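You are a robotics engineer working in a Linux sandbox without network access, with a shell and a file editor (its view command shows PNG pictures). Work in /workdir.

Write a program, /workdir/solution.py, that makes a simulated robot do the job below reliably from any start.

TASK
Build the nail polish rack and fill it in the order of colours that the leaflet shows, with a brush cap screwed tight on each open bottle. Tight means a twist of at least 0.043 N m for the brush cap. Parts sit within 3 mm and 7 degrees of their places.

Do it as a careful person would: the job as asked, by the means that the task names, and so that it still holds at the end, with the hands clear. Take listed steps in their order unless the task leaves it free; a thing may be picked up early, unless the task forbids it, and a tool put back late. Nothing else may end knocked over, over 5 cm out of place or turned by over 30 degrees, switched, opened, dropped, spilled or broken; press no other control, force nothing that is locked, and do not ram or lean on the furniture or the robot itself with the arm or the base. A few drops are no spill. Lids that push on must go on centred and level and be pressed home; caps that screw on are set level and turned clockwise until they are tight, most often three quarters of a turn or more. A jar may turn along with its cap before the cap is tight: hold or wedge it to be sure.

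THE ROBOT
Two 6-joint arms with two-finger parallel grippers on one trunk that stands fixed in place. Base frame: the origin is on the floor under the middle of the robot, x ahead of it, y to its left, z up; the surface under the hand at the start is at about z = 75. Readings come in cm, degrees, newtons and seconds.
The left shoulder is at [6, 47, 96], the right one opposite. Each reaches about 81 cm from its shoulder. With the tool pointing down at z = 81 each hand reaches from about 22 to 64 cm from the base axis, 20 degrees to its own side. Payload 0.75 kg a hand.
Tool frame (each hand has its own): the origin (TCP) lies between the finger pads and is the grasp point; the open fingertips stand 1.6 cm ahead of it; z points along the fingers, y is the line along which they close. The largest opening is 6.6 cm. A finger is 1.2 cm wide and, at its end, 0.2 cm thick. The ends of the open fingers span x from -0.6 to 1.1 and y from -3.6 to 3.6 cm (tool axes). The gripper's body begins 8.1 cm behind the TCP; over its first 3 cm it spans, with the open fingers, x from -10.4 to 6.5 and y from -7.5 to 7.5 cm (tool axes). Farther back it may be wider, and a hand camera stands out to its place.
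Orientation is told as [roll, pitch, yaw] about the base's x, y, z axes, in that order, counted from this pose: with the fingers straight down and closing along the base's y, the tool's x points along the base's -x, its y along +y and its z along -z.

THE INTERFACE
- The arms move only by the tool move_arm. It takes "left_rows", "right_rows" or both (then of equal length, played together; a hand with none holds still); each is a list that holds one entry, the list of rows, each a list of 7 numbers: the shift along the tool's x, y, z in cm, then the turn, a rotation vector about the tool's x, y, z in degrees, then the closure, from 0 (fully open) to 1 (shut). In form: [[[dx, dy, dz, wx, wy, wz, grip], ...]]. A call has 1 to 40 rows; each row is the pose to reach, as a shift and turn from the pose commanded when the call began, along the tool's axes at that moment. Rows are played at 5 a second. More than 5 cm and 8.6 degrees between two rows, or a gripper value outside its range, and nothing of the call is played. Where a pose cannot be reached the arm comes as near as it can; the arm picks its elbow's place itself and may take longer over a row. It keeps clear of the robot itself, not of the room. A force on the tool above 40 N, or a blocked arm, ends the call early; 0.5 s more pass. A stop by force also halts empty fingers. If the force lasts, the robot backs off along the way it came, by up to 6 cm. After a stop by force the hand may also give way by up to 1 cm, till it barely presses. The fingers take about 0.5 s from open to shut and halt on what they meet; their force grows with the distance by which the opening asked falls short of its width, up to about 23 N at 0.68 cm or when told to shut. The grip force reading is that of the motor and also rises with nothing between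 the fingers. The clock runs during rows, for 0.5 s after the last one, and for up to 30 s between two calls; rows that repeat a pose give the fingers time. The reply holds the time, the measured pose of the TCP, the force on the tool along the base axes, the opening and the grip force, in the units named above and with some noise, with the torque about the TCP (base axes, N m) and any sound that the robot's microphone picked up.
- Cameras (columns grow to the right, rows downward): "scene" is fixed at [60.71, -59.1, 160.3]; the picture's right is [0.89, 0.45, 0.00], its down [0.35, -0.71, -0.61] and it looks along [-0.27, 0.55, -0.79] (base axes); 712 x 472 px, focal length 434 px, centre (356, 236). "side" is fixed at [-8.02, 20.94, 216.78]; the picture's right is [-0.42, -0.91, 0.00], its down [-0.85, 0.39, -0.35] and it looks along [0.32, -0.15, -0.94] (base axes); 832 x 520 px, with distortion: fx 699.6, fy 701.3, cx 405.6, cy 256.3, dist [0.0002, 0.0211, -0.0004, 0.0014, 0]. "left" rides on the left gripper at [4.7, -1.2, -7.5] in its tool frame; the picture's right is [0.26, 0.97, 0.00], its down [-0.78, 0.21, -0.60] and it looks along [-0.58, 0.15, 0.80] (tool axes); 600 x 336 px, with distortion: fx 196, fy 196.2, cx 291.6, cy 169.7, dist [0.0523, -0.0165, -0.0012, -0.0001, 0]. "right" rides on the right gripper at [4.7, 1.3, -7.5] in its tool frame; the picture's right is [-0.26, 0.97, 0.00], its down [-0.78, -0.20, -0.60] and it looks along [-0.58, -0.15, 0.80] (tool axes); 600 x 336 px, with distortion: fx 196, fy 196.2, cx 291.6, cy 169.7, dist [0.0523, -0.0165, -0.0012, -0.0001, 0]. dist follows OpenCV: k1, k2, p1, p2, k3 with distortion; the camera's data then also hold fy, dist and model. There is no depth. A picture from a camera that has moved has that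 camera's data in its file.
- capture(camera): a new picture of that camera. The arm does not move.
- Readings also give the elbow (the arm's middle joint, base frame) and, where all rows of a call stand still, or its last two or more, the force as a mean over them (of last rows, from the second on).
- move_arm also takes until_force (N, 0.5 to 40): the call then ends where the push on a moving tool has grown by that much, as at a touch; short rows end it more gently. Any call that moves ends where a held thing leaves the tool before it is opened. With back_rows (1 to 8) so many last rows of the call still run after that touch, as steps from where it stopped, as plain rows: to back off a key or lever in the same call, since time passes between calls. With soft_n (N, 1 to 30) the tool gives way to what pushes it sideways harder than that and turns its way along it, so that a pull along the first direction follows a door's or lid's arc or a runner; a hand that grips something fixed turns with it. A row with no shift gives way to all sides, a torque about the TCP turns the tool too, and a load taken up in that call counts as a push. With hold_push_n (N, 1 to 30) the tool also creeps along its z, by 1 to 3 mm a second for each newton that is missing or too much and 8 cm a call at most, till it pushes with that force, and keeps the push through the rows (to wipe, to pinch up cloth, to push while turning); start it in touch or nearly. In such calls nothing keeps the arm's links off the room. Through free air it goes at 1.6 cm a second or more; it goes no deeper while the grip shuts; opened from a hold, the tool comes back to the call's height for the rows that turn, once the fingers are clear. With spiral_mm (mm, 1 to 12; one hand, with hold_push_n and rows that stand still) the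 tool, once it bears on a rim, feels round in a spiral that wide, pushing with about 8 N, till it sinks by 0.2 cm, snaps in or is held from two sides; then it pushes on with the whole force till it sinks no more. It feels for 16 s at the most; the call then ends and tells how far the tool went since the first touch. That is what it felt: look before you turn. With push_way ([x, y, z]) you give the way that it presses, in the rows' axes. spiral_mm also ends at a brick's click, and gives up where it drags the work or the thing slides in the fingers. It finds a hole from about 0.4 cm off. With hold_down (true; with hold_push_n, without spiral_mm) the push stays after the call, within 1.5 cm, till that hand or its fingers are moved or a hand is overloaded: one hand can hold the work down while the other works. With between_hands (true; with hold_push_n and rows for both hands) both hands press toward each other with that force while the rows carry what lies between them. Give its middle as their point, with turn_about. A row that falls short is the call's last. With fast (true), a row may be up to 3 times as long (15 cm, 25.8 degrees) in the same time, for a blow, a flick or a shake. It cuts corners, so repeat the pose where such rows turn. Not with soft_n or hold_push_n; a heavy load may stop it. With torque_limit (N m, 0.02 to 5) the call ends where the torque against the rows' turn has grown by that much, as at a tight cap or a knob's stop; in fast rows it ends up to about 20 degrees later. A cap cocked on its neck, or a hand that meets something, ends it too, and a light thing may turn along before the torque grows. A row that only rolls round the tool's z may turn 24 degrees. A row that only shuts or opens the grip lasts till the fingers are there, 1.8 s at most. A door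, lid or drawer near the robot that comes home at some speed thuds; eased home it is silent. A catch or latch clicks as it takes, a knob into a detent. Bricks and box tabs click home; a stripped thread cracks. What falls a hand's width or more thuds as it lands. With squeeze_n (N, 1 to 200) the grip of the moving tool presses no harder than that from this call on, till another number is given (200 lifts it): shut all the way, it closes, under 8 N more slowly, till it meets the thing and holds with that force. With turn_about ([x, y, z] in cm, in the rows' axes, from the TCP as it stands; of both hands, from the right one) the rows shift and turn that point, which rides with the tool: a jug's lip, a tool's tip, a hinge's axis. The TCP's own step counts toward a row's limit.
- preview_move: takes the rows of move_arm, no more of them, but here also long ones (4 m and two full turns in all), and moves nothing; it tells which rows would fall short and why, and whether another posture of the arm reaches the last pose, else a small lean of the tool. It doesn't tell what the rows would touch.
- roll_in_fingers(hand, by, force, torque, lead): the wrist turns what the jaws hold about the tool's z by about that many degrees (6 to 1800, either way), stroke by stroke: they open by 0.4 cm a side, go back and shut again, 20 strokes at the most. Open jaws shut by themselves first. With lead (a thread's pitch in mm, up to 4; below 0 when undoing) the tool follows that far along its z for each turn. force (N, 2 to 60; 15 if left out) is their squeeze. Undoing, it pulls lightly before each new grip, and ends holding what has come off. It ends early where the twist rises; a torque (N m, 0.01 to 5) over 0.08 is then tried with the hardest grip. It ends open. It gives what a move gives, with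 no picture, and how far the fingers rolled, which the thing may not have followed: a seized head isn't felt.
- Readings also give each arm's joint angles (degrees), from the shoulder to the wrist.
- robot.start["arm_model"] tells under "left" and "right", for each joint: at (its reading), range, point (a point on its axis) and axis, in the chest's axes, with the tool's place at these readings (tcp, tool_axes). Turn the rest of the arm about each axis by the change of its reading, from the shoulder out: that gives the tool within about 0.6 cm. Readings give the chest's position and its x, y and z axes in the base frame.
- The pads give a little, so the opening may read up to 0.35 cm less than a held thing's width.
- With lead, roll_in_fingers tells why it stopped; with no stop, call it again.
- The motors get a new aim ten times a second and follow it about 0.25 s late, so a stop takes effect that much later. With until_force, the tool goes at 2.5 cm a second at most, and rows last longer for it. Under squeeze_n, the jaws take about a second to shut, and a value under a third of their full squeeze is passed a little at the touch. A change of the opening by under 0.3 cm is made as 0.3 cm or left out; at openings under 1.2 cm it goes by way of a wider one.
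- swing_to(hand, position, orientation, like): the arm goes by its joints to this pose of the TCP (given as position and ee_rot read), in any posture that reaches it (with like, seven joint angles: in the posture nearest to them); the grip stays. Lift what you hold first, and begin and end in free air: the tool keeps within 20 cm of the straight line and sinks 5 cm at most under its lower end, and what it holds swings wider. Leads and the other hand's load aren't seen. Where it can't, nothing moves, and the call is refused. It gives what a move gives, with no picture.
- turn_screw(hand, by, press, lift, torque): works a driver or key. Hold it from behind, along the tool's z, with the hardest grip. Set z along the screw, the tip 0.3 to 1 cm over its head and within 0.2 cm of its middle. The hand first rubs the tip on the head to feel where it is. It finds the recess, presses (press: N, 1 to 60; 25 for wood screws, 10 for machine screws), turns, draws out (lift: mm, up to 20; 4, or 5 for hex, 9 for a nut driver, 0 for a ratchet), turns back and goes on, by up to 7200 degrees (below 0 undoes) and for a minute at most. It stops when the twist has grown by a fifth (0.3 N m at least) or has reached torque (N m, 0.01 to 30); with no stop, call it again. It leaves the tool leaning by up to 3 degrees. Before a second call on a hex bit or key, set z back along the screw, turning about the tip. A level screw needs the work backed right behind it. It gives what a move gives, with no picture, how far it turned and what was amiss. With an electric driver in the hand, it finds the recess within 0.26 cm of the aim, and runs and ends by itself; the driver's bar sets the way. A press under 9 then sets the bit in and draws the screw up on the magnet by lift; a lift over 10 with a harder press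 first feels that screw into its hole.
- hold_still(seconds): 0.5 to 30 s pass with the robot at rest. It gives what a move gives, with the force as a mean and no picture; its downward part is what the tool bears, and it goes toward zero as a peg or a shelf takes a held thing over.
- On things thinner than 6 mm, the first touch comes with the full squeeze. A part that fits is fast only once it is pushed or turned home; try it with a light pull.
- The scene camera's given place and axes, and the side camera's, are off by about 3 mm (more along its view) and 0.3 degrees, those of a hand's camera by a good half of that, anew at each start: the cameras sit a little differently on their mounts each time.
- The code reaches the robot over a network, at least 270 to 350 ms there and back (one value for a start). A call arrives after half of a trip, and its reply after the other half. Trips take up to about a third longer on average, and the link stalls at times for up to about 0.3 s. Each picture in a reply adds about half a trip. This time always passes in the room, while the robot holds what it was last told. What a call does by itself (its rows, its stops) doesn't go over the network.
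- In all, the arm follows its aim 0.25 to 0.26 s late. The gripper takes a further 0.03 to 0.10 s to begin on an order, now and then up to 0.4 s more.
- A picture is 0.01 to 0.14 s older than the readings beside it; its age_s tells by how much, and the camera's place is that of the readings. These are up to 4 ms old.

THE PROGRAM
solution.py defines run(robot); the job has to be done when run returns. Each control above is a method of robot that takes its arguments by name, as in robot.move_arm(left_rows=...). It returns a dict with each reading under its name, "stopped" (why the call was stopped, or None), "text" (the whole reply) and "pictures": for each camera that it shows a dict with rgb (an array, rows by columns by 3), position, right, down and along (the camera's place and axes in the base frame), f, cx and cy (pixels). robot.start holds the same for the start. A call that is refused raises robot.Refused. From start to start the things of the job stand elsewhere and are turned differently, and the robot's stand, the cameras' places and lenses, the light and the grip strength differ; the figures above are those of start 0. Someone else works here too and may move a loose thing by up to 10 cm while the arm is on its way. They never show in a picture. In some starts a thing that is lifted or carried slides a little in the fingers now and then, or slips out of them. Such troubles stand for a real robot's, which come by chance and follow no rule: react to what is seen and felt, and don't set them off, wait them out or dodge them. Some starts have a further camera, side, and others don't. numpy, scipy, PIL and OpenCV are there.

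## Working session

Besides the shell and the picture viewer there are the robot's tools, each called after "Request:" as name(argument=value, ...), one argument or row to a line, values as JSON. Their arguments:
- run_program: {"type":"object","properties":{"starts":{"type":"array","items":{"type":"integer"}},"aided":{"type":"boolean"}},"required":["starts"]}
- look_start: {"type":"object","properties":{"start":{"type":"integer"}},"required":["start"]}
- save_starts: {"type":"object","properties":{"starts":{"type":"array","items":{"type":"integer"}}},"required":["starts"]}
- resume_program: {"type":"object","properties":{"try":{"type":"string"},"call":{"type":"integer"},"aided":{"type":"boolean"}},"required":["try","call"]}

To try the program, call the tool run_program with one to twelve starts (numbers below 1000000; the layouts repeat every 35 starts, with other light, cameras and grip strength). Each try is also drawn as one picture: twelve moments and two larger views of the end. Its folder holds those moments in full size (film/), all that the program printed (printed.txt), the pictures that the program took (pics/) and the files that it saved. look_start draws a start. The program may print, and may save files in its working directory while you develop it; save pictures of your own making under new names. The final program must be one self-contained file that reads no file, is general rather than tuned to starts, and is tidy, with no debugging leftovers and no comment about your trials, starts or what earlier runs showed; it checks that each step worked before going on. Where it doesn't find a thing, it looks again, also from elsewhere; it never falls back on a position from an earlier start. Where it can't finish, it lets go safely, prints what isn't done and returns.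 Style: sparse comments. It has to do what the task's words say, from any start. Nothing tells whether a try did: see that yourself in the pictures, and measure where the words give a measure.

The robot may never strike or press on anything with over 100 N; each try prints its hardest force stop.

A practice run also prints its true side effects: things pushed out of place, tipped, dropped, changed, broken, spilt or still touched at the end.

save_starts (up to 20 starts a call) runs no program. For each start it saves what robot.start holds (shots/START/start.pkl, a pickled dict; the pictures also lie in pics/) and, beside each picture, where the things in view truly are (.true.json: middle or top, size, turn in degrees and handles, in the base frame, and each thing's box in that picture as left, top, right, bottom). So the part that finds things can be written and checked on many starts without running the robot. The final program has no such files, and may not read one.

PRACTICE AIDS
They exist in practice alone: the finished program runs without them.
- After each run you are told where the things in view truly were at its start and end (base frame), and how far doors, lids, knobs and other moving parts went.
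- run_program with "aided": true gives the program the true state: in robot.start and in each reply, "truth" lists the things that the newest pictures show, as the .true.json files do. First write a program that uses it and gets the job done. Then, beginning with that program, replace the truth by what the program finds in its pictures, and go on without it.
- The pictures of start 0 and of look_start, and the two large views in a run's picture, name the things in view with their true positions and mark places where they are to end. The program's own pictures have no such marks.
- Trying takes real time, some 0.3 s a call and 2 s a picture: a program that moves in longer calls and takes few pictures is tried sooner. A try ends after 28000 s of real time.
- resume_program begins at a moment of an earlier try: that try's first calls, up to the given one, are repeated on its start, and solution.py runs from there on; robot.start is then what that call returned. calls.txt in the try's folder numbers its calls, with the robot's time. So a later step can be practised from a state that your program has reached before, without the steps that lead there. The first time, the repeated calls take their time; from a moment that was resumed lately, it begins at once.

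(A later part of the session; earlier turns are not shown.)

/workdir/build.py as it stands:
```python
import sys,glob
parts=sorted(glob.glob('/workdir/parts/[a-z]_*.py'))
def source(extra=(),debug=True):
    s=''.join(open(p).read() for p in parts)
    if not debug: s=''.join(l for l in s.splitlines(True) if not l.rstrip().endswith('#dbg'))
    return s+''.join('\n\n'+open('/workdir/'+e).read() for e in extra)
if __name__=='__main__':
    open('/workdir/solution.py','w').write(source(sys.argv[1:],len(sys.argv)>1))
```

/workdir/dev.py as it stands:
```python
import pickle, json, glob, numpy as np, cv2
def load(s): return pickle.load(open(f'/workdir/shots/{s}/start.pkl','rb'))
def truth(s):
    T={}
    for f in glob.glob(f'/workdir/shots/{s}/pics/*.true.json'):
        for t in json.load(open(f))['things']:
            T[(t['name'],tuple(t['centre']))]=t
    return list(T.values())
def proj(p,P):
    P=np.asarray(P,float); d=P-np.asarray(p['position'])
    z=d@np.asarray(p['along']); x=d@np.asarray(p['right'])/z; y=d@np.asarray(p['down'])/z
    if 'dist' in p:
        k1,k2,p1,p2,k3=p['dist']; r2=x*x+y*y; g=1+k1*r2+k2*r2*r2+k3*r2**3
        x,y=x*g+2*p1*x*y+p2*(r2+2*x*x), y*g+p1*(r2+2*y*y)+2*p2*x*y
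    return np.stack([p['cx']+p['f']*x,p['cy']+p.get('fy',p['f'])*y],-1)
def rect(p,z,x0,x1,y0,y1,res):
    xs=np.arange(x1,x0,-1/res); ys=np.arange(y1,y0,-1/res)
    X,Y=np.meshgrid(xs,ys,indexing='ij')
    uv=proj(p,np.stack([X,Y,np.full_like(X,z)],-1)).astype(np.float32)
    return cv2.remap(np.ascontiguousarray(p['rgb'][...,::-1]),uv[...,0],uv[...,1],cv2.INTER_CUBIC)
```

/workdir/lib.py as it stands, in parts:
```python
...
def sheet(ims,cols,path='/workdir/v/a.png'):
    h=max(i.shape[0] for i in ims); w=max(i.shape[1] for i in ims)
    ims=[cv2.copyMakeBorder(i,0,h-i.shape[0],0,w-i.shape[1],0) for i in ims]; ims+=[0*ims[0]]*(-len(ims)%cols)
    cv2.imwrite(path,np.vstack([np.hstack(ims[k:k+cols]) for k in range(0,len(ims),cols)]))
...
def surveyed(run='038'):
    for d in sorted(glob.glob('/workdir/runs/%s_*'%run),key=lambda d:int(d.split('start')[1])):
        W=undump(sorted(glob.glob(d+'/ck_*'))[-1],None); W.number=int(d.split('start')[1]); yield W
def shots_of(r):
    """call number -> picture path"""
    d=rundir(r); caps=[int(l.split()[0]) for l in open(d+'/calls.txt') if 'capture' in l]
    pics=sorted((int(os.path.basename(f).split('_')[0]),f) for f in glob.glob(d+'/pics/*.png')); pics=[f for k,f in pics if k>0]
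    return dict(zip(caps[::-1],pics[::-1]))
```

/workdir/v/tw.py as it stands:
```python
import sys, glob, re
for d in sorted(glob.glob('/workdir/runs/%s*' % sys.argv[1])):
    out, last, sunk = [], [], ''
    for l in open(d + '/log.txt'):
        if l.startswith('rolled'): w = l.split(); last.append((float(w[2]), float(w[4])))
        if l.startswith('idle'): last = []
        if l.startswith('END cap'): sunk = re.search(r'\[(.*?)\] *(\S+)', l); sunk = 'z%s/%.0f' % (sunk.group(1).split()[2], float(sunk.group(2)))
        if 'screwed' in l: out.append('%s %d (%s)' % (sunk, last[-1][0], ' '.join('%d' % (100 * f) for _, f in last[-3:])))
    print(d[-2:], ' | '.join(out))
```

Request:
run_program(
  starts=[62,68,70,71,72,73,74,75,76,77,78,80],
)

```text
start 62: the program ran to its end; ended at 1974 s after 954 calls; force stops 0; side effects: none; picture: runs/053_start62/film.png
truly, at the start (base frame, cm): polish rack base middle [47.3, 12.2, 75.7], turned -75.0 degrees; stepped side middle [38.3, 30.1, 80.1], turned -86.0 degrees; stepped side middle [53.4, 31.1, 80.1], turned -86.0 degrees; pocket tier middle [35.3, 44.9, 76.4], turned -86.0 degrees; pocket tier middle [44.3, 45.5, 76.4], turned -86.0 degrees; pocket tier middle [55.9, 43.2, 76.4], turned 86.0 degrees; polish bottle middle [46.4, -11.7, 79.1], turned -62.0 degrees; polish bottle middle [38.9, -5.8, 79.1], turned 109.0 degrees; polish bottle middle [33.5, -19.5, 79.1], turned -90.0 degrees; polish bottle middle [36.4, -33.2, 79.1], turned -129.0 degrees; polish bottle middle [43.6, -29.5, 78.0], turned -80.0 degrees; polish bottle middle [45.8, -20.6, 79.1], turned -144.0 degrees; polish bottle middle [51.4, -19.2, 78.0], turned -45.0 degrees; polish bottle middle [31.4, -6.2,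 78.0], turned -3.0 degrees; polish bottle middle [26.4, -32.2, 76.3], turned -158.0 degrees; brush cap middle [59.5, -5.9, 76.5], turned 35.0 degrees
truly, at the end (base frame, cm): polish rack base middle [35.3, 6.2, 75.7], turned -4.0 degrees; stepped side middle [43.6, 6.8, 79.9], turned -4.0 degrees; stepped side middle [27.2, 8.0, 79.9], turned -4.0 degrees; pocket tier middle [35.7, 12.1, 83.7], turned 176.0 degrees; pocket tier middle [35.1, 2.7, 78.5], turned 176.0 degrees; pocket tier middle [35.4, 7.4, 81.1], turned 176.0 degrees; polish bottle middle [30.2, 3.0, 81.6], turned 176.0 degrees; polish bottle middle [35.0, 2.6, 81.6], turned -4.0 degrees; polish bottle middle [39.9, 2.3, 81.6], turned -4.0 degrees; polish bottle middle [30.7, 7.8, 84.2], turned 176.0 degrees; polish bottle middle [35.4, 7.5, 83.1], turned -96.0 degrees; polish bottle middle [40.3, 7.0, 84.2], turned 176.0 degrees; polish bottle middle [30.9, 12.5, 85.7], turned -98.0 degrees; polish bottle middle [35.7, 12.1, 85.7], turned -8.0 degrees; polish bottle middle [40.5, 11.8, 85.7], turned -97.0 degrees; brush cap middle [40.5, 11.8, 87.5], turned -81.0 degrees
DONE []

start 68: the program ran to its end; ended at 2466 s after 1189 calls; force stops 0; side effects: none; picture: runs/053_start68/film.png
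truly, at the start (base frame, cm): polish rack base middle [38.2, 11.6, 75.7], turned -93.0 degrees; stepped side middle [31.9, 29.5, 80.1], turned -90.0 degrees; stepped side middle [47.1, 29.5, 80.1], turned -90.0 degrees; pocket tier middle [30.0, 44.5, 76.4], turned -90.0 degrees; pocket tier middle [39.0, 44.5, 76.4], turned -90.0 degrees; pocket tier middle [57.4, 38.0, 76.3], turned 0.0 degrees; polish bottle middle [43.9, -32.7, 79.1], turned 56.0 degrees; polish bottle middle [27.0, -11.9, 79.1], turned -86.0 degrees; polish bottle middle [41.1, -8.8, 79.1], turned -97.0 degrees; polish bottle middle [36.4, -1.4, 76.8], turned -30.0 degrees; polish bottle middle [31.9, -12.6, 78.0], turned -46.0 degrees; polish bottle middle [32.8, -40.8, 76.6], turned 2.0 degrees; polish bottle middle [35.3, -27.3, 78.0], turned 125.0 degrees; polish bottle middle [24.8, -2.9, 76.3], turned -160.0 degrees; polish bottle middle [40.9, -23.6, 78.0], turned -173.0 degrees; brush cap middle [49.6, 1.0, 75.9], turned -144.0 degrees
truly, at the end (base frame, cm): polish rack base middle [32.6, 8.4, 75.7], turned -111.0 degrees; stepped side middle [36.7, 15.6, 79.9], turned -111.0 degrees; stepped side middle [30.9, 0.3, 79.9], turned -111.0 degrees; pocket tier middle [29.4, 9.6, 78.5], turned 70.0 degrees; pocket tier middle [33.7, 7.9, 81.1], turned 69.0 degrees; pocket tier middle [38.2, 6.2, 83.7], turned -111.0 degrees; polish bottle middle [31.0, 14.2, 81.6], turned -20.0 degrees; polish bottle middle [29.4, 9.6, 81.6], turned -22.0 degrees; polish bottle middle [27.7, 5.2, 81.6], turned 69.0 degrees; polish bottle middle [35.4, 12.4, 84.2], turned 68.0 degrees; polish bottle middle [33.7, 7.9, 83.1], turned 67.0 degrees; polish bottle middle [32.1, 3.5, 84.2], turned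 -110.0 degrees; polish bottle middle [39.9, 10.7, 85.7], turned -112.0 degrees; polish bottle middle [38.1, 6.2, 85.7], turned 159.0 degrees; polish bottle middle [36.5, 1.7, 85.7], turned 156.0 degrees; brush cap middle [33.7, 7.9, 84.9], turned -149.0 degrees
Trouble: the green bottle has slipped out of the fingers.
Trouble: the tier has slipped out of the fingers.
Trouble: the red bottle has slid in the fingers.
DONE []

start 70: the program ran to its end; ended at 1992 s after 950 calls; force stops 0; side effects: none; picture: runs/053_start70/film.png
truly, at the start (base frame, cm): polish rack base middle [45.8, 4.4, 75.7], turned -94.0 degrees; stepped side middle [36.7, 26.3, 80.1], turned -89.0 degrees; stepped side middle [51.9, 26.5, 80.1], turned -89.0 degrees; pocket tier middle [32.2, 46.2, 76.4], turned -100.0 degrees; pocket tier middle [43.6, 41.4, 76.4], turned -89.0 degrees; pocket tier middle [61.9, 42.1, 76.3], turned 9.0 degrees; polish bottle middle [64.7, -28.7, 76.3], turned -128.0 degrees; polish bottle middle [32.4, -16.6, 79.1], turned -138.0 degrees; polish bottle middle [29.7, -27.0, 79.1], turned -17.0 degrees; polish bottle middle [48.7, -10.7, 79.1], turned 122.0 degrees; polish bottle middle [39.3, -14.2, 78.0], turned 162.0 degrees; polish bottle middle [34.9, -34.3, 79.1], turned 93.0 degrees; polish bottle middle [42.3, -38.0, 78.0], turned 32.0 degrees; polish bottle middle [51.6, -26.6, 78.0], turned -70.0 degrees; polish bottle middle [44.8, -23.2, 78.0], turned -4.0 degrees; brush cap middle [57.3, -4.9, 75.9], turned 126.0 degrees
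truly, at the end (base frame, cm): polish rack base middle [36.6, 4.4, 75.7], turned -15.0 degrees; stepped side middle [44.9, 3.4, 79.9], turned -15.0 degrees; stepped side middle [29.0, 7.7, 79.9], turned -15.0 degrees; pocket tier middle [35.7, 1.0, 78.5], turned 165.0 degrees; pocket tier middle [37.0, 5.6, 81.1], turned 165.0 degrees; pocket tier middle [38.2, 10.1, 83.7], turned 165.0 degrees; polish bottle middle [31.1, 2.3, 81.6], turned -15.0 degrees; polish bottle middle [35.7, 1.0, 81.6], turned 164.0 degrees; polish bottle middle [40.3, -0.2, 81.6], turned -107.0 degrees; polish bottle middle [32.4, 6.8, 84.2], turned 163.0 degrees; polish bottle middle [36.9, 5.6, 83.1], turned 73.0 degrees; polish bottle middle [41.6, 4.3, 84.2], turned 75.0 degrees; polish bottle middle [33.6, 11.3, 85.7], turned -18.0 degrees; polish bottle middle [38.2, 10.1, 85.7], turned 71.0 degrees; polish bottle middle [42.8, 8.8, 85.7], turned 71.0 degrees; brush cap middle [33.6, 11.3, 87.5], turned -79.0 degrees
DONE []

start 71: the program ran to its end; ended at 2733 s after 1310 calls; force stops 0; side effects: none; picture: runs/053_start71/film.png
truly, at the start (base frame, cm): polish rack base middle [36.6, 0.1, 75.7], turned 94.0 degrees; stepped side middle [31.3, 21.0, 80.1], turned -94.0 degrees; stepped side middle [46.4, 19.8, 80.1], turned -94.0 degrees; pocket tier middle [30.5, 36.1, 76.4], turned -94.0 degrees; pocket tier middle [39.5, 35.4, 76.4], turned -94.0 degrees; pocket tier middle [53.6, 29.7, 76.4], turned -176.0 degrees; polish bottle middle [31.9, -34.2, 79.1], turned 1.0 degrees; polish bottle middle [45.1, -17.2, 79.1], turned -24.0 degrees; polish bottle middle [54.0, -30.1, 79.1], turned -131.0 degrees; polish bottle middle [25.3, -49.3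, 76.3], turned -35.0 degrees; polish bottle middle [38.8, -12.9, 76.3], turned 160.0 degrees; polish bottle middle [31.8, -16.9, 79.1], turned 84.0 degrees; polish bottle middle [44.3, -26.5, 78.0], turned 163.0 degrees; polish bottle middle [43.8, -31.5, 78.0], turned 71.0 degrees; polish bottle middle [31.8, -24.7, 78.0], turned -117.0 degrees; brush cap middle [54.6, -18.5, 76.5], turned 104.0 degrees
truly, at the end (base frame, cm): polish rack base middle [31.7, 0.7, 75.7], turned 73.0 degrees; stepped side middle [28.1, -6.8, 79.9], turned 73.0 degrees; stepped side middle [32.9, 8.9, 79.9], turned 73.0 degrees; pocket tier middle [26.1, 2.5, 83.7], turned 73.0 degrees; pocket tier middle [35.0, -0.3, 78.5], turned -107.0 degrees; pocket tier middle [30.6, 1.1, 81.1], turned 73.0 degrees; polish bottle middle [33.6, -4.9, 81.6], turned 164.0 degrees; polish bottle middle [35.1, -0.2, 81.6], turned 73.0 degrees; polish bottle middle [36.4, 4.3, 81.6], turned 161.0 degrees; polish bottle middle [29.2, -3.6, 84.2], turned -107.0 degrees; polish bottle middle [30.6, 1.1, 83.1], turned -106.0 degrees; polish bottle middle [31.9, 5.8, 84.2], turned 73.0 degrees; polish bottle middle [24.7, -2.1, 85.7], turned -110.0 degrees; polish bottle middle [26.1, 2.5, 85.7], turned -20.0 degrees; polish bottle middle [27.4, 7.1, 85.7], turned -110.0 degrees; brush cap middle [26.1, 2.5, 87.5], turned 162.0 degrees
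Trouble: the tier does not take the green bottle.
Trouble: the green bottle is not where it was.
Trouble: the tier does not take the yellow bottle.
DONE []

start 72: the program ran to its end; ended at 2283 s after 1040 calls; force stops 0; side effects: none; picture: runs/053_start72/film.png
truly, at the start (base frame, cm): polish rack base middle [45.3, -2.7, 75.7], turned -91.0 degrees; stepped side middle [33.1, 16.3, 80.1], turned -89.0 degrees; stepped side middle [48.2, 16.6, 80.1], turned -89.0 degrees; pocket tier middle [30.9, 31.3, 76.4], turned -89.0 degrees; pocket tier middle [39.9, 31.4, 76.4], turned -89.0 degrees; pocket tier middle [48.9, 31.6, 76.4], turned -89.0 degrees; polish bottle middle [58.2, -44.0, 76.3], turned 102.0 degrees; polish bottle middle [39.7, -29.0, 79.1], turned -119.0 degrees; polish bottle middle [30.4, -37.3, 79.1], turned 76.0 degrees; polish bottle middle [39.6, -46.8, 79.1], turned 139.0 degrees; polish bottle middle [24.8, -39.1, 78.0], turned 173.0 degrees; polish bottle middle [34.1, -32.6, 79.1], turned 24.0 degrees; polish bottle middle [25.2, -44.3, 78.0], turned -79.0 degrees; polish bottle middle [33.3, -47.5, 78.0], turned 32.0 degrees; polish bottle middle [43.8, -40.5, 78.0], turned 165.0 degrees; brush cap middle [55.0, -14.7, 75.9], turned -153.0 degrees
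truly, at the end (base frame, cm): polish rack base middle [31.6, -1.1, 75.7], turned -100.0 degrees; stepped side middle [31.3, -9.3, 79.9], turned -100.0 degrees; stepped side middle [34.2, 6.8, 79.9], turned -100.0 degrees; pocket tier middle [32.7, -1.3, 81.1], turned -101.0 degrees; pocket tier middle [28.1, -0.5, 78.5], turned -100.0 degrees; pocket tier middle [37.4, -2.1, 83.7], turned -101.0 degrees; polish bottle middle [28.9, 4.2, 81.6], turned -100.0 degrees; polish bottle middle [28.2, -0.5, 81.6], turned -99.0 degrees; polish bottle middle [27.3, -5.3, 81.6], turned -100.0 degrees; polish bottle middle [33.6, 3.4, 84.2], turned -10.0 degrees; polish bottle middle [32.7, -1.3, 83.1], turned 166.0 degrees; polish bottle middle [31.8, -6.1, 84.2], turned 170.0 degrees; polish bottle middle [38.3, 2.7, 85.7], turned -104.0 degrees; polish bottle middle [37.4, -2.1, 85.7], turned 76.0 degrees; polish bottle middle [36.5, -6.8, 85.7], turned -14.0 degrees; brush cap middle [32.7, -1.3, 84.9], turned 136.0 degrees
Trouble: the blue bottle is not where it was.
Trouble: the cap has moved.
DONE []

start 73: the program ran to its end; ended at 2090 s after 1001 calls; force stops 0; side effects: none; picture: runs/053_start73/film.png
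truly, at the start (base frame, cm): polish rack base middle [45.5, -0.8, 75.7], turned -98.0 degrees; stepped side middle [36.3, 21.5, 80.1], turned -91.0 degrees; stepped side middle [51.5, 21.3, 80.1], turned -91.0 degrees; pocket tier middle [36.6, 37.0, 76.4], turned -94.0 degrees; pocket tier middle [43.6, 36.4, 76.4], turned -91.0 degrees; pocket tier middle [58.4, 36.9, 76.4], turned -21.0 degrees; polish bottle middle [35.0, -10.9, 76.3], turned 125.0 degrees; polish bottle middle [42.8, -21.3, 79.1], turned -7.0 degrees; polish bottle middle [33.1, -42.5, 79.1], turned -96.0 degrees; polish bottle middle [47.2, -34.6, 79.1], turned 31.0 degrees; polish bottle middle [71.7, -31.5, 77.4], turned 36.0 degrees; polish bottle middle [50.0, -25.1, 79.1], turned -157.0 degrees; polish bottle middle [53.7, -37.9, 78.0], turned 150.0 degrees; polish bottle middle [43.7, -43.2, 78.0], turned 62.0 degrees; polish bottle middle [63.0, -30.5, 76.3], turned -157.0 degrees; brush cap middle [60.8, -21.3, 75.9], turned -42.0 degrees
truly, at the end (base frame, cm): polish rack base middle [36.2, 2.0, 75.7], turned -10.0 degrees; stepped side middle [44.4, 1.7, 79.9], turned -10.0 degrees; stepped side middle [28.3, 4.6, 79.9], turned -10.0 degrees; pocket tier middle [35.5, -1.4, 78.5], turned -10.0 degrees; pocket tier middle [36.4, 3.1, 81.1], turned 170.0 degrees; pocket tier middle [37.1, 7.8, 83.7], turned -10.0 degrees; polish bottle middle [30.9, -0.5, 81.6], turned -100.0 degrees; polish bottle middle [35.5, -1.5, 81.6], turned 170.0 degrees; polish bottle middle [40.2, -2.3, 81.6], turned 80.0 degrees; polish bottle middle [31.6, 4.0, 84.2], turned -10.0 degrees; polish bottle middle [36.4, 3.1, 83.1], turned 77.0 degrees; polish bottle middle [41.1, 2.4, 84.2], turned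 169.0 degrees; polish bottle middle [32.4, 8.7, 85.7], turned 77.0 degrees; polish bottle middle [37.1, 7.8, 85.7], turned 77.0 degrees; polish bottle middle [41.8, 7.0, 85.7], turned 77.0 degrees; brush cap middle [41.8, 7.0, 87.5], turned 48.0 degrees
Trouble: the base is not where it was.
DONE []

start 74: the program ran to its end; ended at 1990 s after 985 calls; force stops 0; side effects: none; picture: runs/053_start74/film.png
truly, at the start (base frame, cm): polish rack base middle [38.7, -10.8, 75.7], turned 96.0 degrees; stepped side middle [32.9, 9.1, 80.1], turned -87.0 degrees; stepped side middle [48.1, 9.8, 80.1], turned -87.0 degrees; pocket tier middle [26.4, 27.0, 76.4], turned 86.0 degrees; pocket tier middle [39.3, 24.4, 76.4], turned -87.0 degrees; pocket tier middle [53.4, 25.0, 76.4], turned 137.0 degrees; polish bottle middle [46.2, -49.6, 79.1], turned -119.0 degrees; polish bottle middle [32.9, -46.2, 79.1], turned -69.0 degrees; polish bottle middle [26.0, -20.5, 76.3], turned 76.0 degrees; polish bottle middle [24.6, -37.4, 79.1], turned 134.0 degrees; polish bottle middle [41.6, -35.1, 78.0], turned 85.0 degrees; polish bottle middle [30.3, -52.8, 79.1], turned -158.0 degrees; polish bottle middle [27.9, -45.6, 78.0], turned 11.0 degrees; polish bottle middle [38.6, -25.9, 78.0], turned -76.0 degrees; polish bottle middle [38.2, -45.4, 78.0], turned 82.0 degrees; brush cap middle [48.5, -31.3, 76.5], turned 93.0 degrees
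truly, at the end (base frame, cm): polish rack base middle [35.5, -5.7, 75.7], turned 94.0 degrees; stepped side middle [34.9, -13.9, 79.9], turned 94.0 degrees; stepped side middle [33.8, 2.4, 79.9], turned 94.0 degrees; pocket tier middle [34.3, -5.8, 81.1], turned -86.0 degrees; pocket tier middle [39.0, -5.4, 78.5], turned 94.0 degrees; pocket tier middle [29.6, -6.1, 83.7], turned 94.0 degrees; polish bottle middle [39.3, -10.3, 81.6], turned 4.0 degrees; polish bottle middle [39.0, -5.4, 81.6], turned 4.0 degrees; polish bottle middle [38.6, -0.6, 81.6], turned -176.0 degrees; polish bottle middle [34.7, -10.6, 84.2], turned 94.0 degrees; polish bottle middle [34.3, -5.7, 83.1], turned -179.0 degrees; polish bottle middle [34.0, -0.9, 84.2], turned 93.0 degrees; polish bottle middle [29.9, -10.9, 85.7], turned 0.0 degrees; polish bottle middle [29.6, -6.1, 85.7], turned 1.0 degrees; polish bottle middle [29.3, -1.3, 85.7], turned -90.0 degrees; brush cap middle [29.3, -1.3, 87.5], turned -89.0 degrees
Trouble: the purple bottle has moved.
DONE []

start 75: the program ran to its end; ended at 2050 s after 956 calls; force stops 0; side effects: none; picture: runs/053_start75/film.png
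truly, at the start (base frame, cm): polish rack base middle [35.8, -3.3, 75.7], turned -90.0 degrees; stepped side middle [27.8, 15.4, 80.1], turned -90.0 degrees; stepped side middle [43.0, 15.3, 80.1], turned -90.0 degrees; pocket tier middle [26.0, 30.4, 76.4], turned -90.0 degrees; pocket tier middle [35.0, 30.4, 76.4], turned -90.0 degrees; pocket tier middle [47.2, 34.0, 76.4], turned 140.0 degrees; polish bottle middle [35.4, -37.7, 79.1], turned -108.0 degrees; polish bottle middle [19.9, -52.8, 76.3], turned 68.0 degrees; polish bottle middle [29.0, -46.6, 79.1], turned -57.0 degrees; polish bottle middle [36.4, -31.6, 79.1], turned -1.0 degrees; polish bottle middle [25.5, -41.6, 78.0], turned 98.0 degrees; polish bottle middle [38.3, -43.3, 79.1], turned 29.0 degrees; polish bottle middle [50.7, -45.0, 77.7], turned -127.0 degrees; polish bottle middle [32.7, -17.0, 76.3], turned 41.0 degrees; polish bottle middle [28.6, -32.4, 78.0], turned 169.0 degrees; brush cap middle [45.7, -17.1, 75.9], turned -127.0 degrees
truly, at the end (base frame, cm): polish rack base middle [31.0, -1.2, 75.7], turned -101.0 degrees; stepped side middle [30.6, -9.5, 79.9], turned -101.0 degrees; stepped side middle [33.7, 6.6, 79.9], turned -101.0 degrees; pocket tier middle [32.1, -1.5, 81.1], turned 79.0 degrees; pocket tier middle [27.6, -0.5, 78.5], turned -101.0 degrees; pocket tier middle [36.7, -2.4, 83.7], turned 79.0 degrees; polish bottle middle [28.6, 4.2, 81.6], turned 79.0 degrees; polish bottle middle [27.6, -0.5, 81.6], turned 168.0 degrees; polish bottle middle [26.7, -5.2, 81.6], turned 169.0 degrees; polish bottle middle [33.0, 3.3, 84.2], turned 169.0 degrees; polish bottle middle [32.1, -1.5, 83.1], turned 165.0 degrees; polish bottle middle [31.2, -6.3, 84.2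], turned -101.0 degrees; polish bottle middle [37.7, 2.3, 85.7], turned -15.0 degrees; polish bottle middle [36.7, -2.4, 85.7], turned 76.0 degrees; polish bottle middle [35.8, -7.1, 85.7], turned 165.0 degrees; brush cap middle [37.7, 2.3, 87.5], turned -179.0 degrees
DONE []

start 76: the program ran to its end; ended at 2377 s after 1107 calls; force stops 0; side effects: none; picture: runs/053_start76/film.png
truly, at the start (base frame, cm): polish rack base middle [47.0, -2.4, 75.7], turned -97.0 degrees; stepped side middle [42.7, 14.3, 80.1], turned -88.0 degrees; stepped side middle [57.8, 14.8, 80.1], turned -88.0 degrees; pocket tier middle [38.1, 26.0, 76.4], turned 91.0 degrees; pocket tier middle [49.1, 32.9, 76.4], turned -72.0 degrees; pocket tier middle [67.6, 27.7, 76.3], turned 145.0 degrees; polish bottle middle [44.8, -40.1, 79.1], turned -146.0 degrees; polish bottle middle [57.7, -46.5, 79.1], turned 83.0 degrees; polish bottle middle [50.3, -40.6, 79.1], turned -165.0 degrees; polish bottle middle [43.3, -47.8, 79.1], turned -118.0 degrees; polish bottle middle [50.7, -27.2, 78.0], turned -4.0 degrees; polish bottle middle [52.8, -35.9, 79.1], turned -160.0 degrees; polish bottle middle [43.7, -31.5, 78.0], turned -122.0 degrees; polish bottle middle [51.8, -20.9, 78.0], turned 34.0 degrees; polish bottle middle [33.6, -17.5, 76.3], turned 141.0 degrees; brush cap middle [62.5, -17.5, 75.9], turned 22.0 degrees
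truly, at the end (base frame, cm): polish rack base middle [38.9, -1.6, 75.7], turned 174.0 degrees; stepped side middle [46.9, -3.6, 79.9], turned 174.0 degrees; stepped side middle [30.6, -1.9, 79.9], turned 174.0 degrees; pocket tier middle [38.8, -2.7, 81.1], turned 174.0 degrees; pocket tier middle [39.2, 1.9, 78.5], turned 174.0 degrees; pocket tier middle [38.2, -7.4, 83.7], turned 174.0 degrees; polish bottle middle [43.9, 1.3, 81.6], turned 174.0 degrees; polish bottle middle [39.2, 1.9, 81.6], turned 84.0 degrees; polish bottle middle [34.4, 2.4, 81.6], turned 84.0 degrees; polish bottle middle [43.5, -3.2, 84.2], turned 174.0 degrees; polish bottle middle [38.8, -2.7, 83.1], turned 170.0 degrees; polish bottle middle [34.1, -2.3, 84.2], turned -6.0 degrees; polish bottle middle [43.0, -8.0, 85.7], turned -100.0 degrees; polish bottle middle [38.2, -7.4, 85.7], turned -10.0 degrees; polish bottle middle [33.4, -6.9, 85.7], turned 170.0 degrees; brush cap middle [38.2, -7.4, 87.5], turned -159.0 degrees
Trouble: the pink bottle is not where it was.
DONE []

start 77: the program ran to its end; ended at 2105 s after 949 calls; force stops 0; side effects: none; picture: runs/053_start77/film.png
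truly, at the start (base frame, cm): polish rack base middle [40.2, -1.7, 75.7], turned -87.0 degrees; stepped side middle [31.6, 20.6, 80.1], turned -93.0 degrees; stepped side middle [46.8, 19.7, 80.1], turned -93.0 degrees; pocket tier middle [28.7, 37.2, 76.4], turned 84.0 degrees; pocket tier middle [39.5, 31.6, 76.4], turned 102.0 degrees; pocket tier middle [53.8, 36.3, 76.4], turned 128.0 degrees; polish bottle middle [38.9, -26.0, 79.1], turned 164.0 degrees; polish bottle middle [35.6, -19.4, 79.1], turned -154.0 degrees; polish bottle middle [26.9, -11.8, 76.3], turned -44.0 degrees; polish bottle middle [53.3, -42.0, 79.1], turned 121.0 degrees; polish bottle middle [44.1, -29.6, 78.0], turned -150.0 degrees; polish bottle middle [31.9, -31.5, 79.1], turned -90.0 degrees; polish bottle middle [26.9, -46.6, 76.3], turned -89.0 degrees; polish bottle middle [37.0, -46.2, 76.3], turned 105.0 degrees; polish bottle middle [26.7, -36.5, 78.0], turned -158.0 degrees; brush cap middle [55.8, -2.8, 76.0], turned 167.0 degrees
truly, at the end (base frame, cm): polish rack base middle [31.4, 3.7, 75.7], turned -98.0 degrees; stepped side middle [31.5, -4.6, 79.9], turned -98.0 degrees; stepped side middle [33.8, 11.6, 79.9], turned -98.0 degrees; pocket tier middle [28.0, 4.1, 78.5], turned -98.0 degrees; pocket tier middle [32.6, 3.5, 81.1], turned -98.0 degrees; pocket tier middle [37.3, 2.9, 83.7], turned -98.0 degrees; polish bottle middle [28.7, 8.8, 81.6], turned -8.0 degrees; polish bottle middle [27.9, 4.1, 81.6], turned -8.0 degrees; polish bottle middle [27.3, -0.6, 81.6], turned 80.0 degrees; polish bottle middle [33.3, 8.2, 84.2], turned 82.0 degrees; polish bottle middle [32.6, 3.5, 83.1], turned 78.0 degrees; polish bottle middle [31.9, -1.2, 84.2], turned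 171.0 degrees; polish bottle middle [38.0, 7.6, 85.7], turned 168.0 degrees; polish bottle middle [37.3, 2.9, 85.7], turned 78.0 degrees; polish bottle middle [36.6, -1.9, 85.7], turned 168.0 degrees; brush cap middle [38.0, 7.6, 87.5], turned -177.0 degrees
Trouble: the blue bottle is not where it was.
Trouble: the yellow bottle is not where it was.
DONE []

start 78: the program ran to its end; ended at 1975 s after 972 calls; force stops 0; side effects: none; picture: runs/053_start78/film.png
truly, at the start (base frame, cm): polish rack base middle [34.4, -6.1, 75.7], turned -97.0 degrees; stepped side middle [27.0, 10.0, 80.1], turned -91.0 degrees; stepped side middle [42.2, 9.7, 80.1], turned -91.0 degrees; pocket tier middle [27.5, 33.9, 76.4], turned -102.0 degrees; pocket tier middle [34.5, 24.9, 76.4], turned -91.0 degrees; pocket tier middle [46.8, 25.3, 76.4], turned 45.0 degrees; polish bottle middle [29.1, -52.1, 79.1], turned 54.0 degrees; polish bottle middle [43.4, -41.1, 79.1], turned -33.0 degrees; polish bottle middle [38.1, -25.6, 79.1], turned 40.0 degrees; polish bottle middle [23.4, -34.6, 79.1], turned -3.0 degrees; polish bottle middle [21.3, -23.8, 77.6], turned -158.0 degrees; polish bottle middle [37.5, -46.9, 79.1], turned -156.0 degrees; polish bottle middle [30.8, -41.2, 78.0], turned 42.0 degrees; polish bottle middle [24.4, -29.7, 78.0], turned -79.0 degrees; polish bottle middle [31.7, -35.4, 78.0], turned -141.0 degrees; brush cap middle [48.8, -24.7, 75.9], turned 151.0 degrees
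truly, at the end (base frame, cm): polish rack base middle [31.3, -7.0, 75.7], turned -89.0 degrees; stepped side middle [32.6, -15.2, 79.9], turned -89.0 degrees; stepped side middle [32.4, 1.2, 79.9], turned -89.0 degrees; pocket tier middle [32.5, -7.0, 81.1], turned 91.0 degrees; pocket tier middle [37.2, -6.9, 83.7], turned 91.0 degrees; pocket tier middle [27.8, -7.1, 78.5], turned 91.0 degrees; polish bottle middle [27.7, -2.2, 81.6], turned -179.0 degrees; polish bottle middle [27.8, -7.0, 81.6], turned 92.0 degrees; polish bottle middle [28.0, -11.9, 81.6], turned -89.0 degrees; polish bottle middle [32.4, -2.3, 84.2], turned -179.0 degrees; polish bottle middle [32.5, -7.0, 83.1], turned -3.0 degrees; polish bottle middle [32.5, -11.8, 84.2], turned -180.0 degrees; polish bottle middle [37.2, -2.2, 85.7], turned 91.0 degrees; polish bottle middle [37.2, -6.9, 85.7], turned 177.0 degrees; polish bottle middle [37.3, -11.7, 85.7], turned -3.0 degrees; brush cap middle [37.3, -11.7, 87.5], turned -171.0 degrees
Trouble: the base is not between the fingers.
Trouble: the blue bottle is not where it was.
DONE []

start 80: the program ran to its end; ended at 2276 s after 1064 calls; force stops 0; side effects: none; picture: runs/053_start80/film.png
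truly, at the start (base frame, cm): polish rack base middle [40.1, -8.3, 75.7], turned -91.0 degrees; stepped side middle [33.6, 15.1, 80.1], turned -88.0 degrees; stepped side middle [48.8, 15.5, 80.1], turned -88.0 degrees; pocket tier middle [31.3, 30.1, 76.4], turned -88.0 degrees; pocket tier middle [40.3, 30.3, 76.4], turned -88.0 degrees; pocket tier middle [54.3, 33.7, 76.4], turned 142.0 degrees; polish bottle middle [25.5, -15.7, 76.3], turned 83.0 degrees; polish bottle middle [43.7, -22.5, 79.1], turned -52.0 degrees; polish bottle middle [31.8, -33.3, 79.1], turned -31.0 degrees; polish bottle middle [25.3, -42.2, 79.1], turned -140.0 degrees; polish bottle middle [25.4, -31.6, 78.0], turned 75.0 degrees; polish bottle middle [39.0, -32.7, 79.1], turned -162.0 degrees; polish bottle middle [20.4, -50.5, 76.3], turned -91.0 degrees; polish bottle middle [30.5, -40.4, 78.0], turned 70.0 degrees; polish bottle middle [34.6, -23.0, 78.0], turned -111.0 degrees; brush cap middle [52.9, -9.2, 75.9], turned -173.0 degrees
truly, at the end (base frame, cm): polish rack base middle [31.1, -1.8, 75.7], turned -13.0 degrees; stepped side middle [39.4, -2.5, 79.9], turned -13.0 degrees; stepped side middle [23.4, 1.2, 79.9], turned -13.0 degrees; pocket tier middle [30.4, -5.3, 78.5], turned 167.0 degrees; pocket tier middle [31.4, -0.7, 81.1], turned -13.0 degrees; pocket tier middle [32.4, 3.9, 83.7], turned -13.0 degrees; polish bottle middle [25.7, -4.3, 81.6], turned -103.0 degrees; polish bottle middle [30.4, -5.3, 81.6], turned -103.0 degrees; polish bottle middle [35.1, -6.3, 81.6], turned -13.0 degrees; polish bottle middle [26.7, 0.5, 84.2], turned -103.0 degrees; polish bottle middle [31.4, -0.7, 83.1], turned -107.0 degrees; polish bottle middle [36.0, -1.8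, 84.2], turned -103.0 degrees; polish bottle middle [27.8, 5.0, 85.7], turned -104.0 degrees; polish bottle middle [32.4, 3.9, 85.7], turned -15.0 degrees; polish bottle middle [37.1, 2.8, 85.7], turned -107.0 degrees; brush cap middle [27.8, 5.0, 87.5], turned -33.0 degrees
Trouble: the red bottle has slid in the fingers.
Trouble: the red bottle is not where it was.
Trouble: the cap is not where it was.
DONE []
```

```bash
cd /workdir; cp -r parts parts_053; python3 v/tw.py 053; grep -h "inspected\|RESHAPE" runs/053*/log.txt | sort | uniq -c; cat > v/ends.py <<'E'
# ./py v/ends.py RUNPREFIX : the last close picture of the rack of each run
from lib import *
ims=[]
for d in sorted(glob.glob('/workdir/runs/%s_*'%sys.argv[1]),key=lambda d:int(d.split('start')[1])):
    fs=sorted(glob.glob(d+'/pics/*.png'),key=lambda f:int(os.path.basename(f).split('_')[0]))
    for f in fs[-int(sys.argv[2]):][:1]:
        im=np.uint8(255*(cv2.imread(f)/255.)**.7)[:250,100:520]; cv2.putText(im,d.split('start')[1],(3,16),0,.6,(0,0,255),2); ims.append(im)
sheet(ims,4)
E
./py v/ends.py 053 2
```

```text
62 z0.1/1 757 (9 13 21) | z-0.04/2 745 (6 11 9) | z0.02/1 767 (9 9 12) | z0.08/1 756 (14 7 12)
68 z0.15/0 757 (11 6 9) | z0.09/1 765 (6 3 12) | z-0.14/0 760 (13 4 15) | z0.07/0 740 (8 11 10)
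70 z0.04/1 758 (9 12 13) | z0.05/2 755 (9 14 17) | z-0.1/1 748 (2 5 19) | z-0.2/0 742 (7 9 13)
71 z0.6/1 707 (7 6 17) | z0.09/1 739 (7 12 19) | z-0.15/1 748 (2 18 23) | z-0./0 373 (8 2 9)
72 z0.08/3 743 (5 10 16) | z0.19/1 750 (13 6 20) | z0.06/2 741 (7 9 15) | z-0.09/1 742 (5 14 12)
73 z0.46/1 751 (1 8 18) | z-0.09/1 760 (12 4 19) | z-0.09/1 733 (3 9 18) | z0.21/1 751 (0 19 14)
74 z-0.14/1 753 (2 18 18) | z0.05/2 745 (11 11 15) | z0.11/1 740 (6 13 16) | z0.09/0 746 (8 3 7)
75 z-0.02/1 757 (13 9 6) | z-0.06/1 765 (3 11 19) | z0.07/1 750 (4 14 9) | z-0.11/0 782 (4 2 9)
76 z-0.04/1 759 (14 6 20) | z0.1/1 751 (4 14 15) | z0.04/2 736 (9 8 10) | z0.11/1 748 (11 7 21)
77 z-0.07/1 743 (0 4 20) | z-0.01/0 760 (9 7 21) | z0.06/0 751 (2 15 14) | z0.09/1 738 (6 13 11)
78 z0.1/2 744 (10 12 14) | z0.32/2 828 (6 5 15) | z-0.05/3 763 (4 3 21) | z0./5 767 (6 15 17)
80 z-0.15/0 723 (10 9 13) | z0.08/1 752 (12 10 8) | z0.03/1 757 (5 9 13) | z0.03/1 755 (4 9 13)
      1      RESHAPE pink bottle True [0.09 0.06]
      1 inspected ['red bottle', 'yellow bottle', 'blue bottle']
      1 inspected ['red bottle']
     22 inspected []
```

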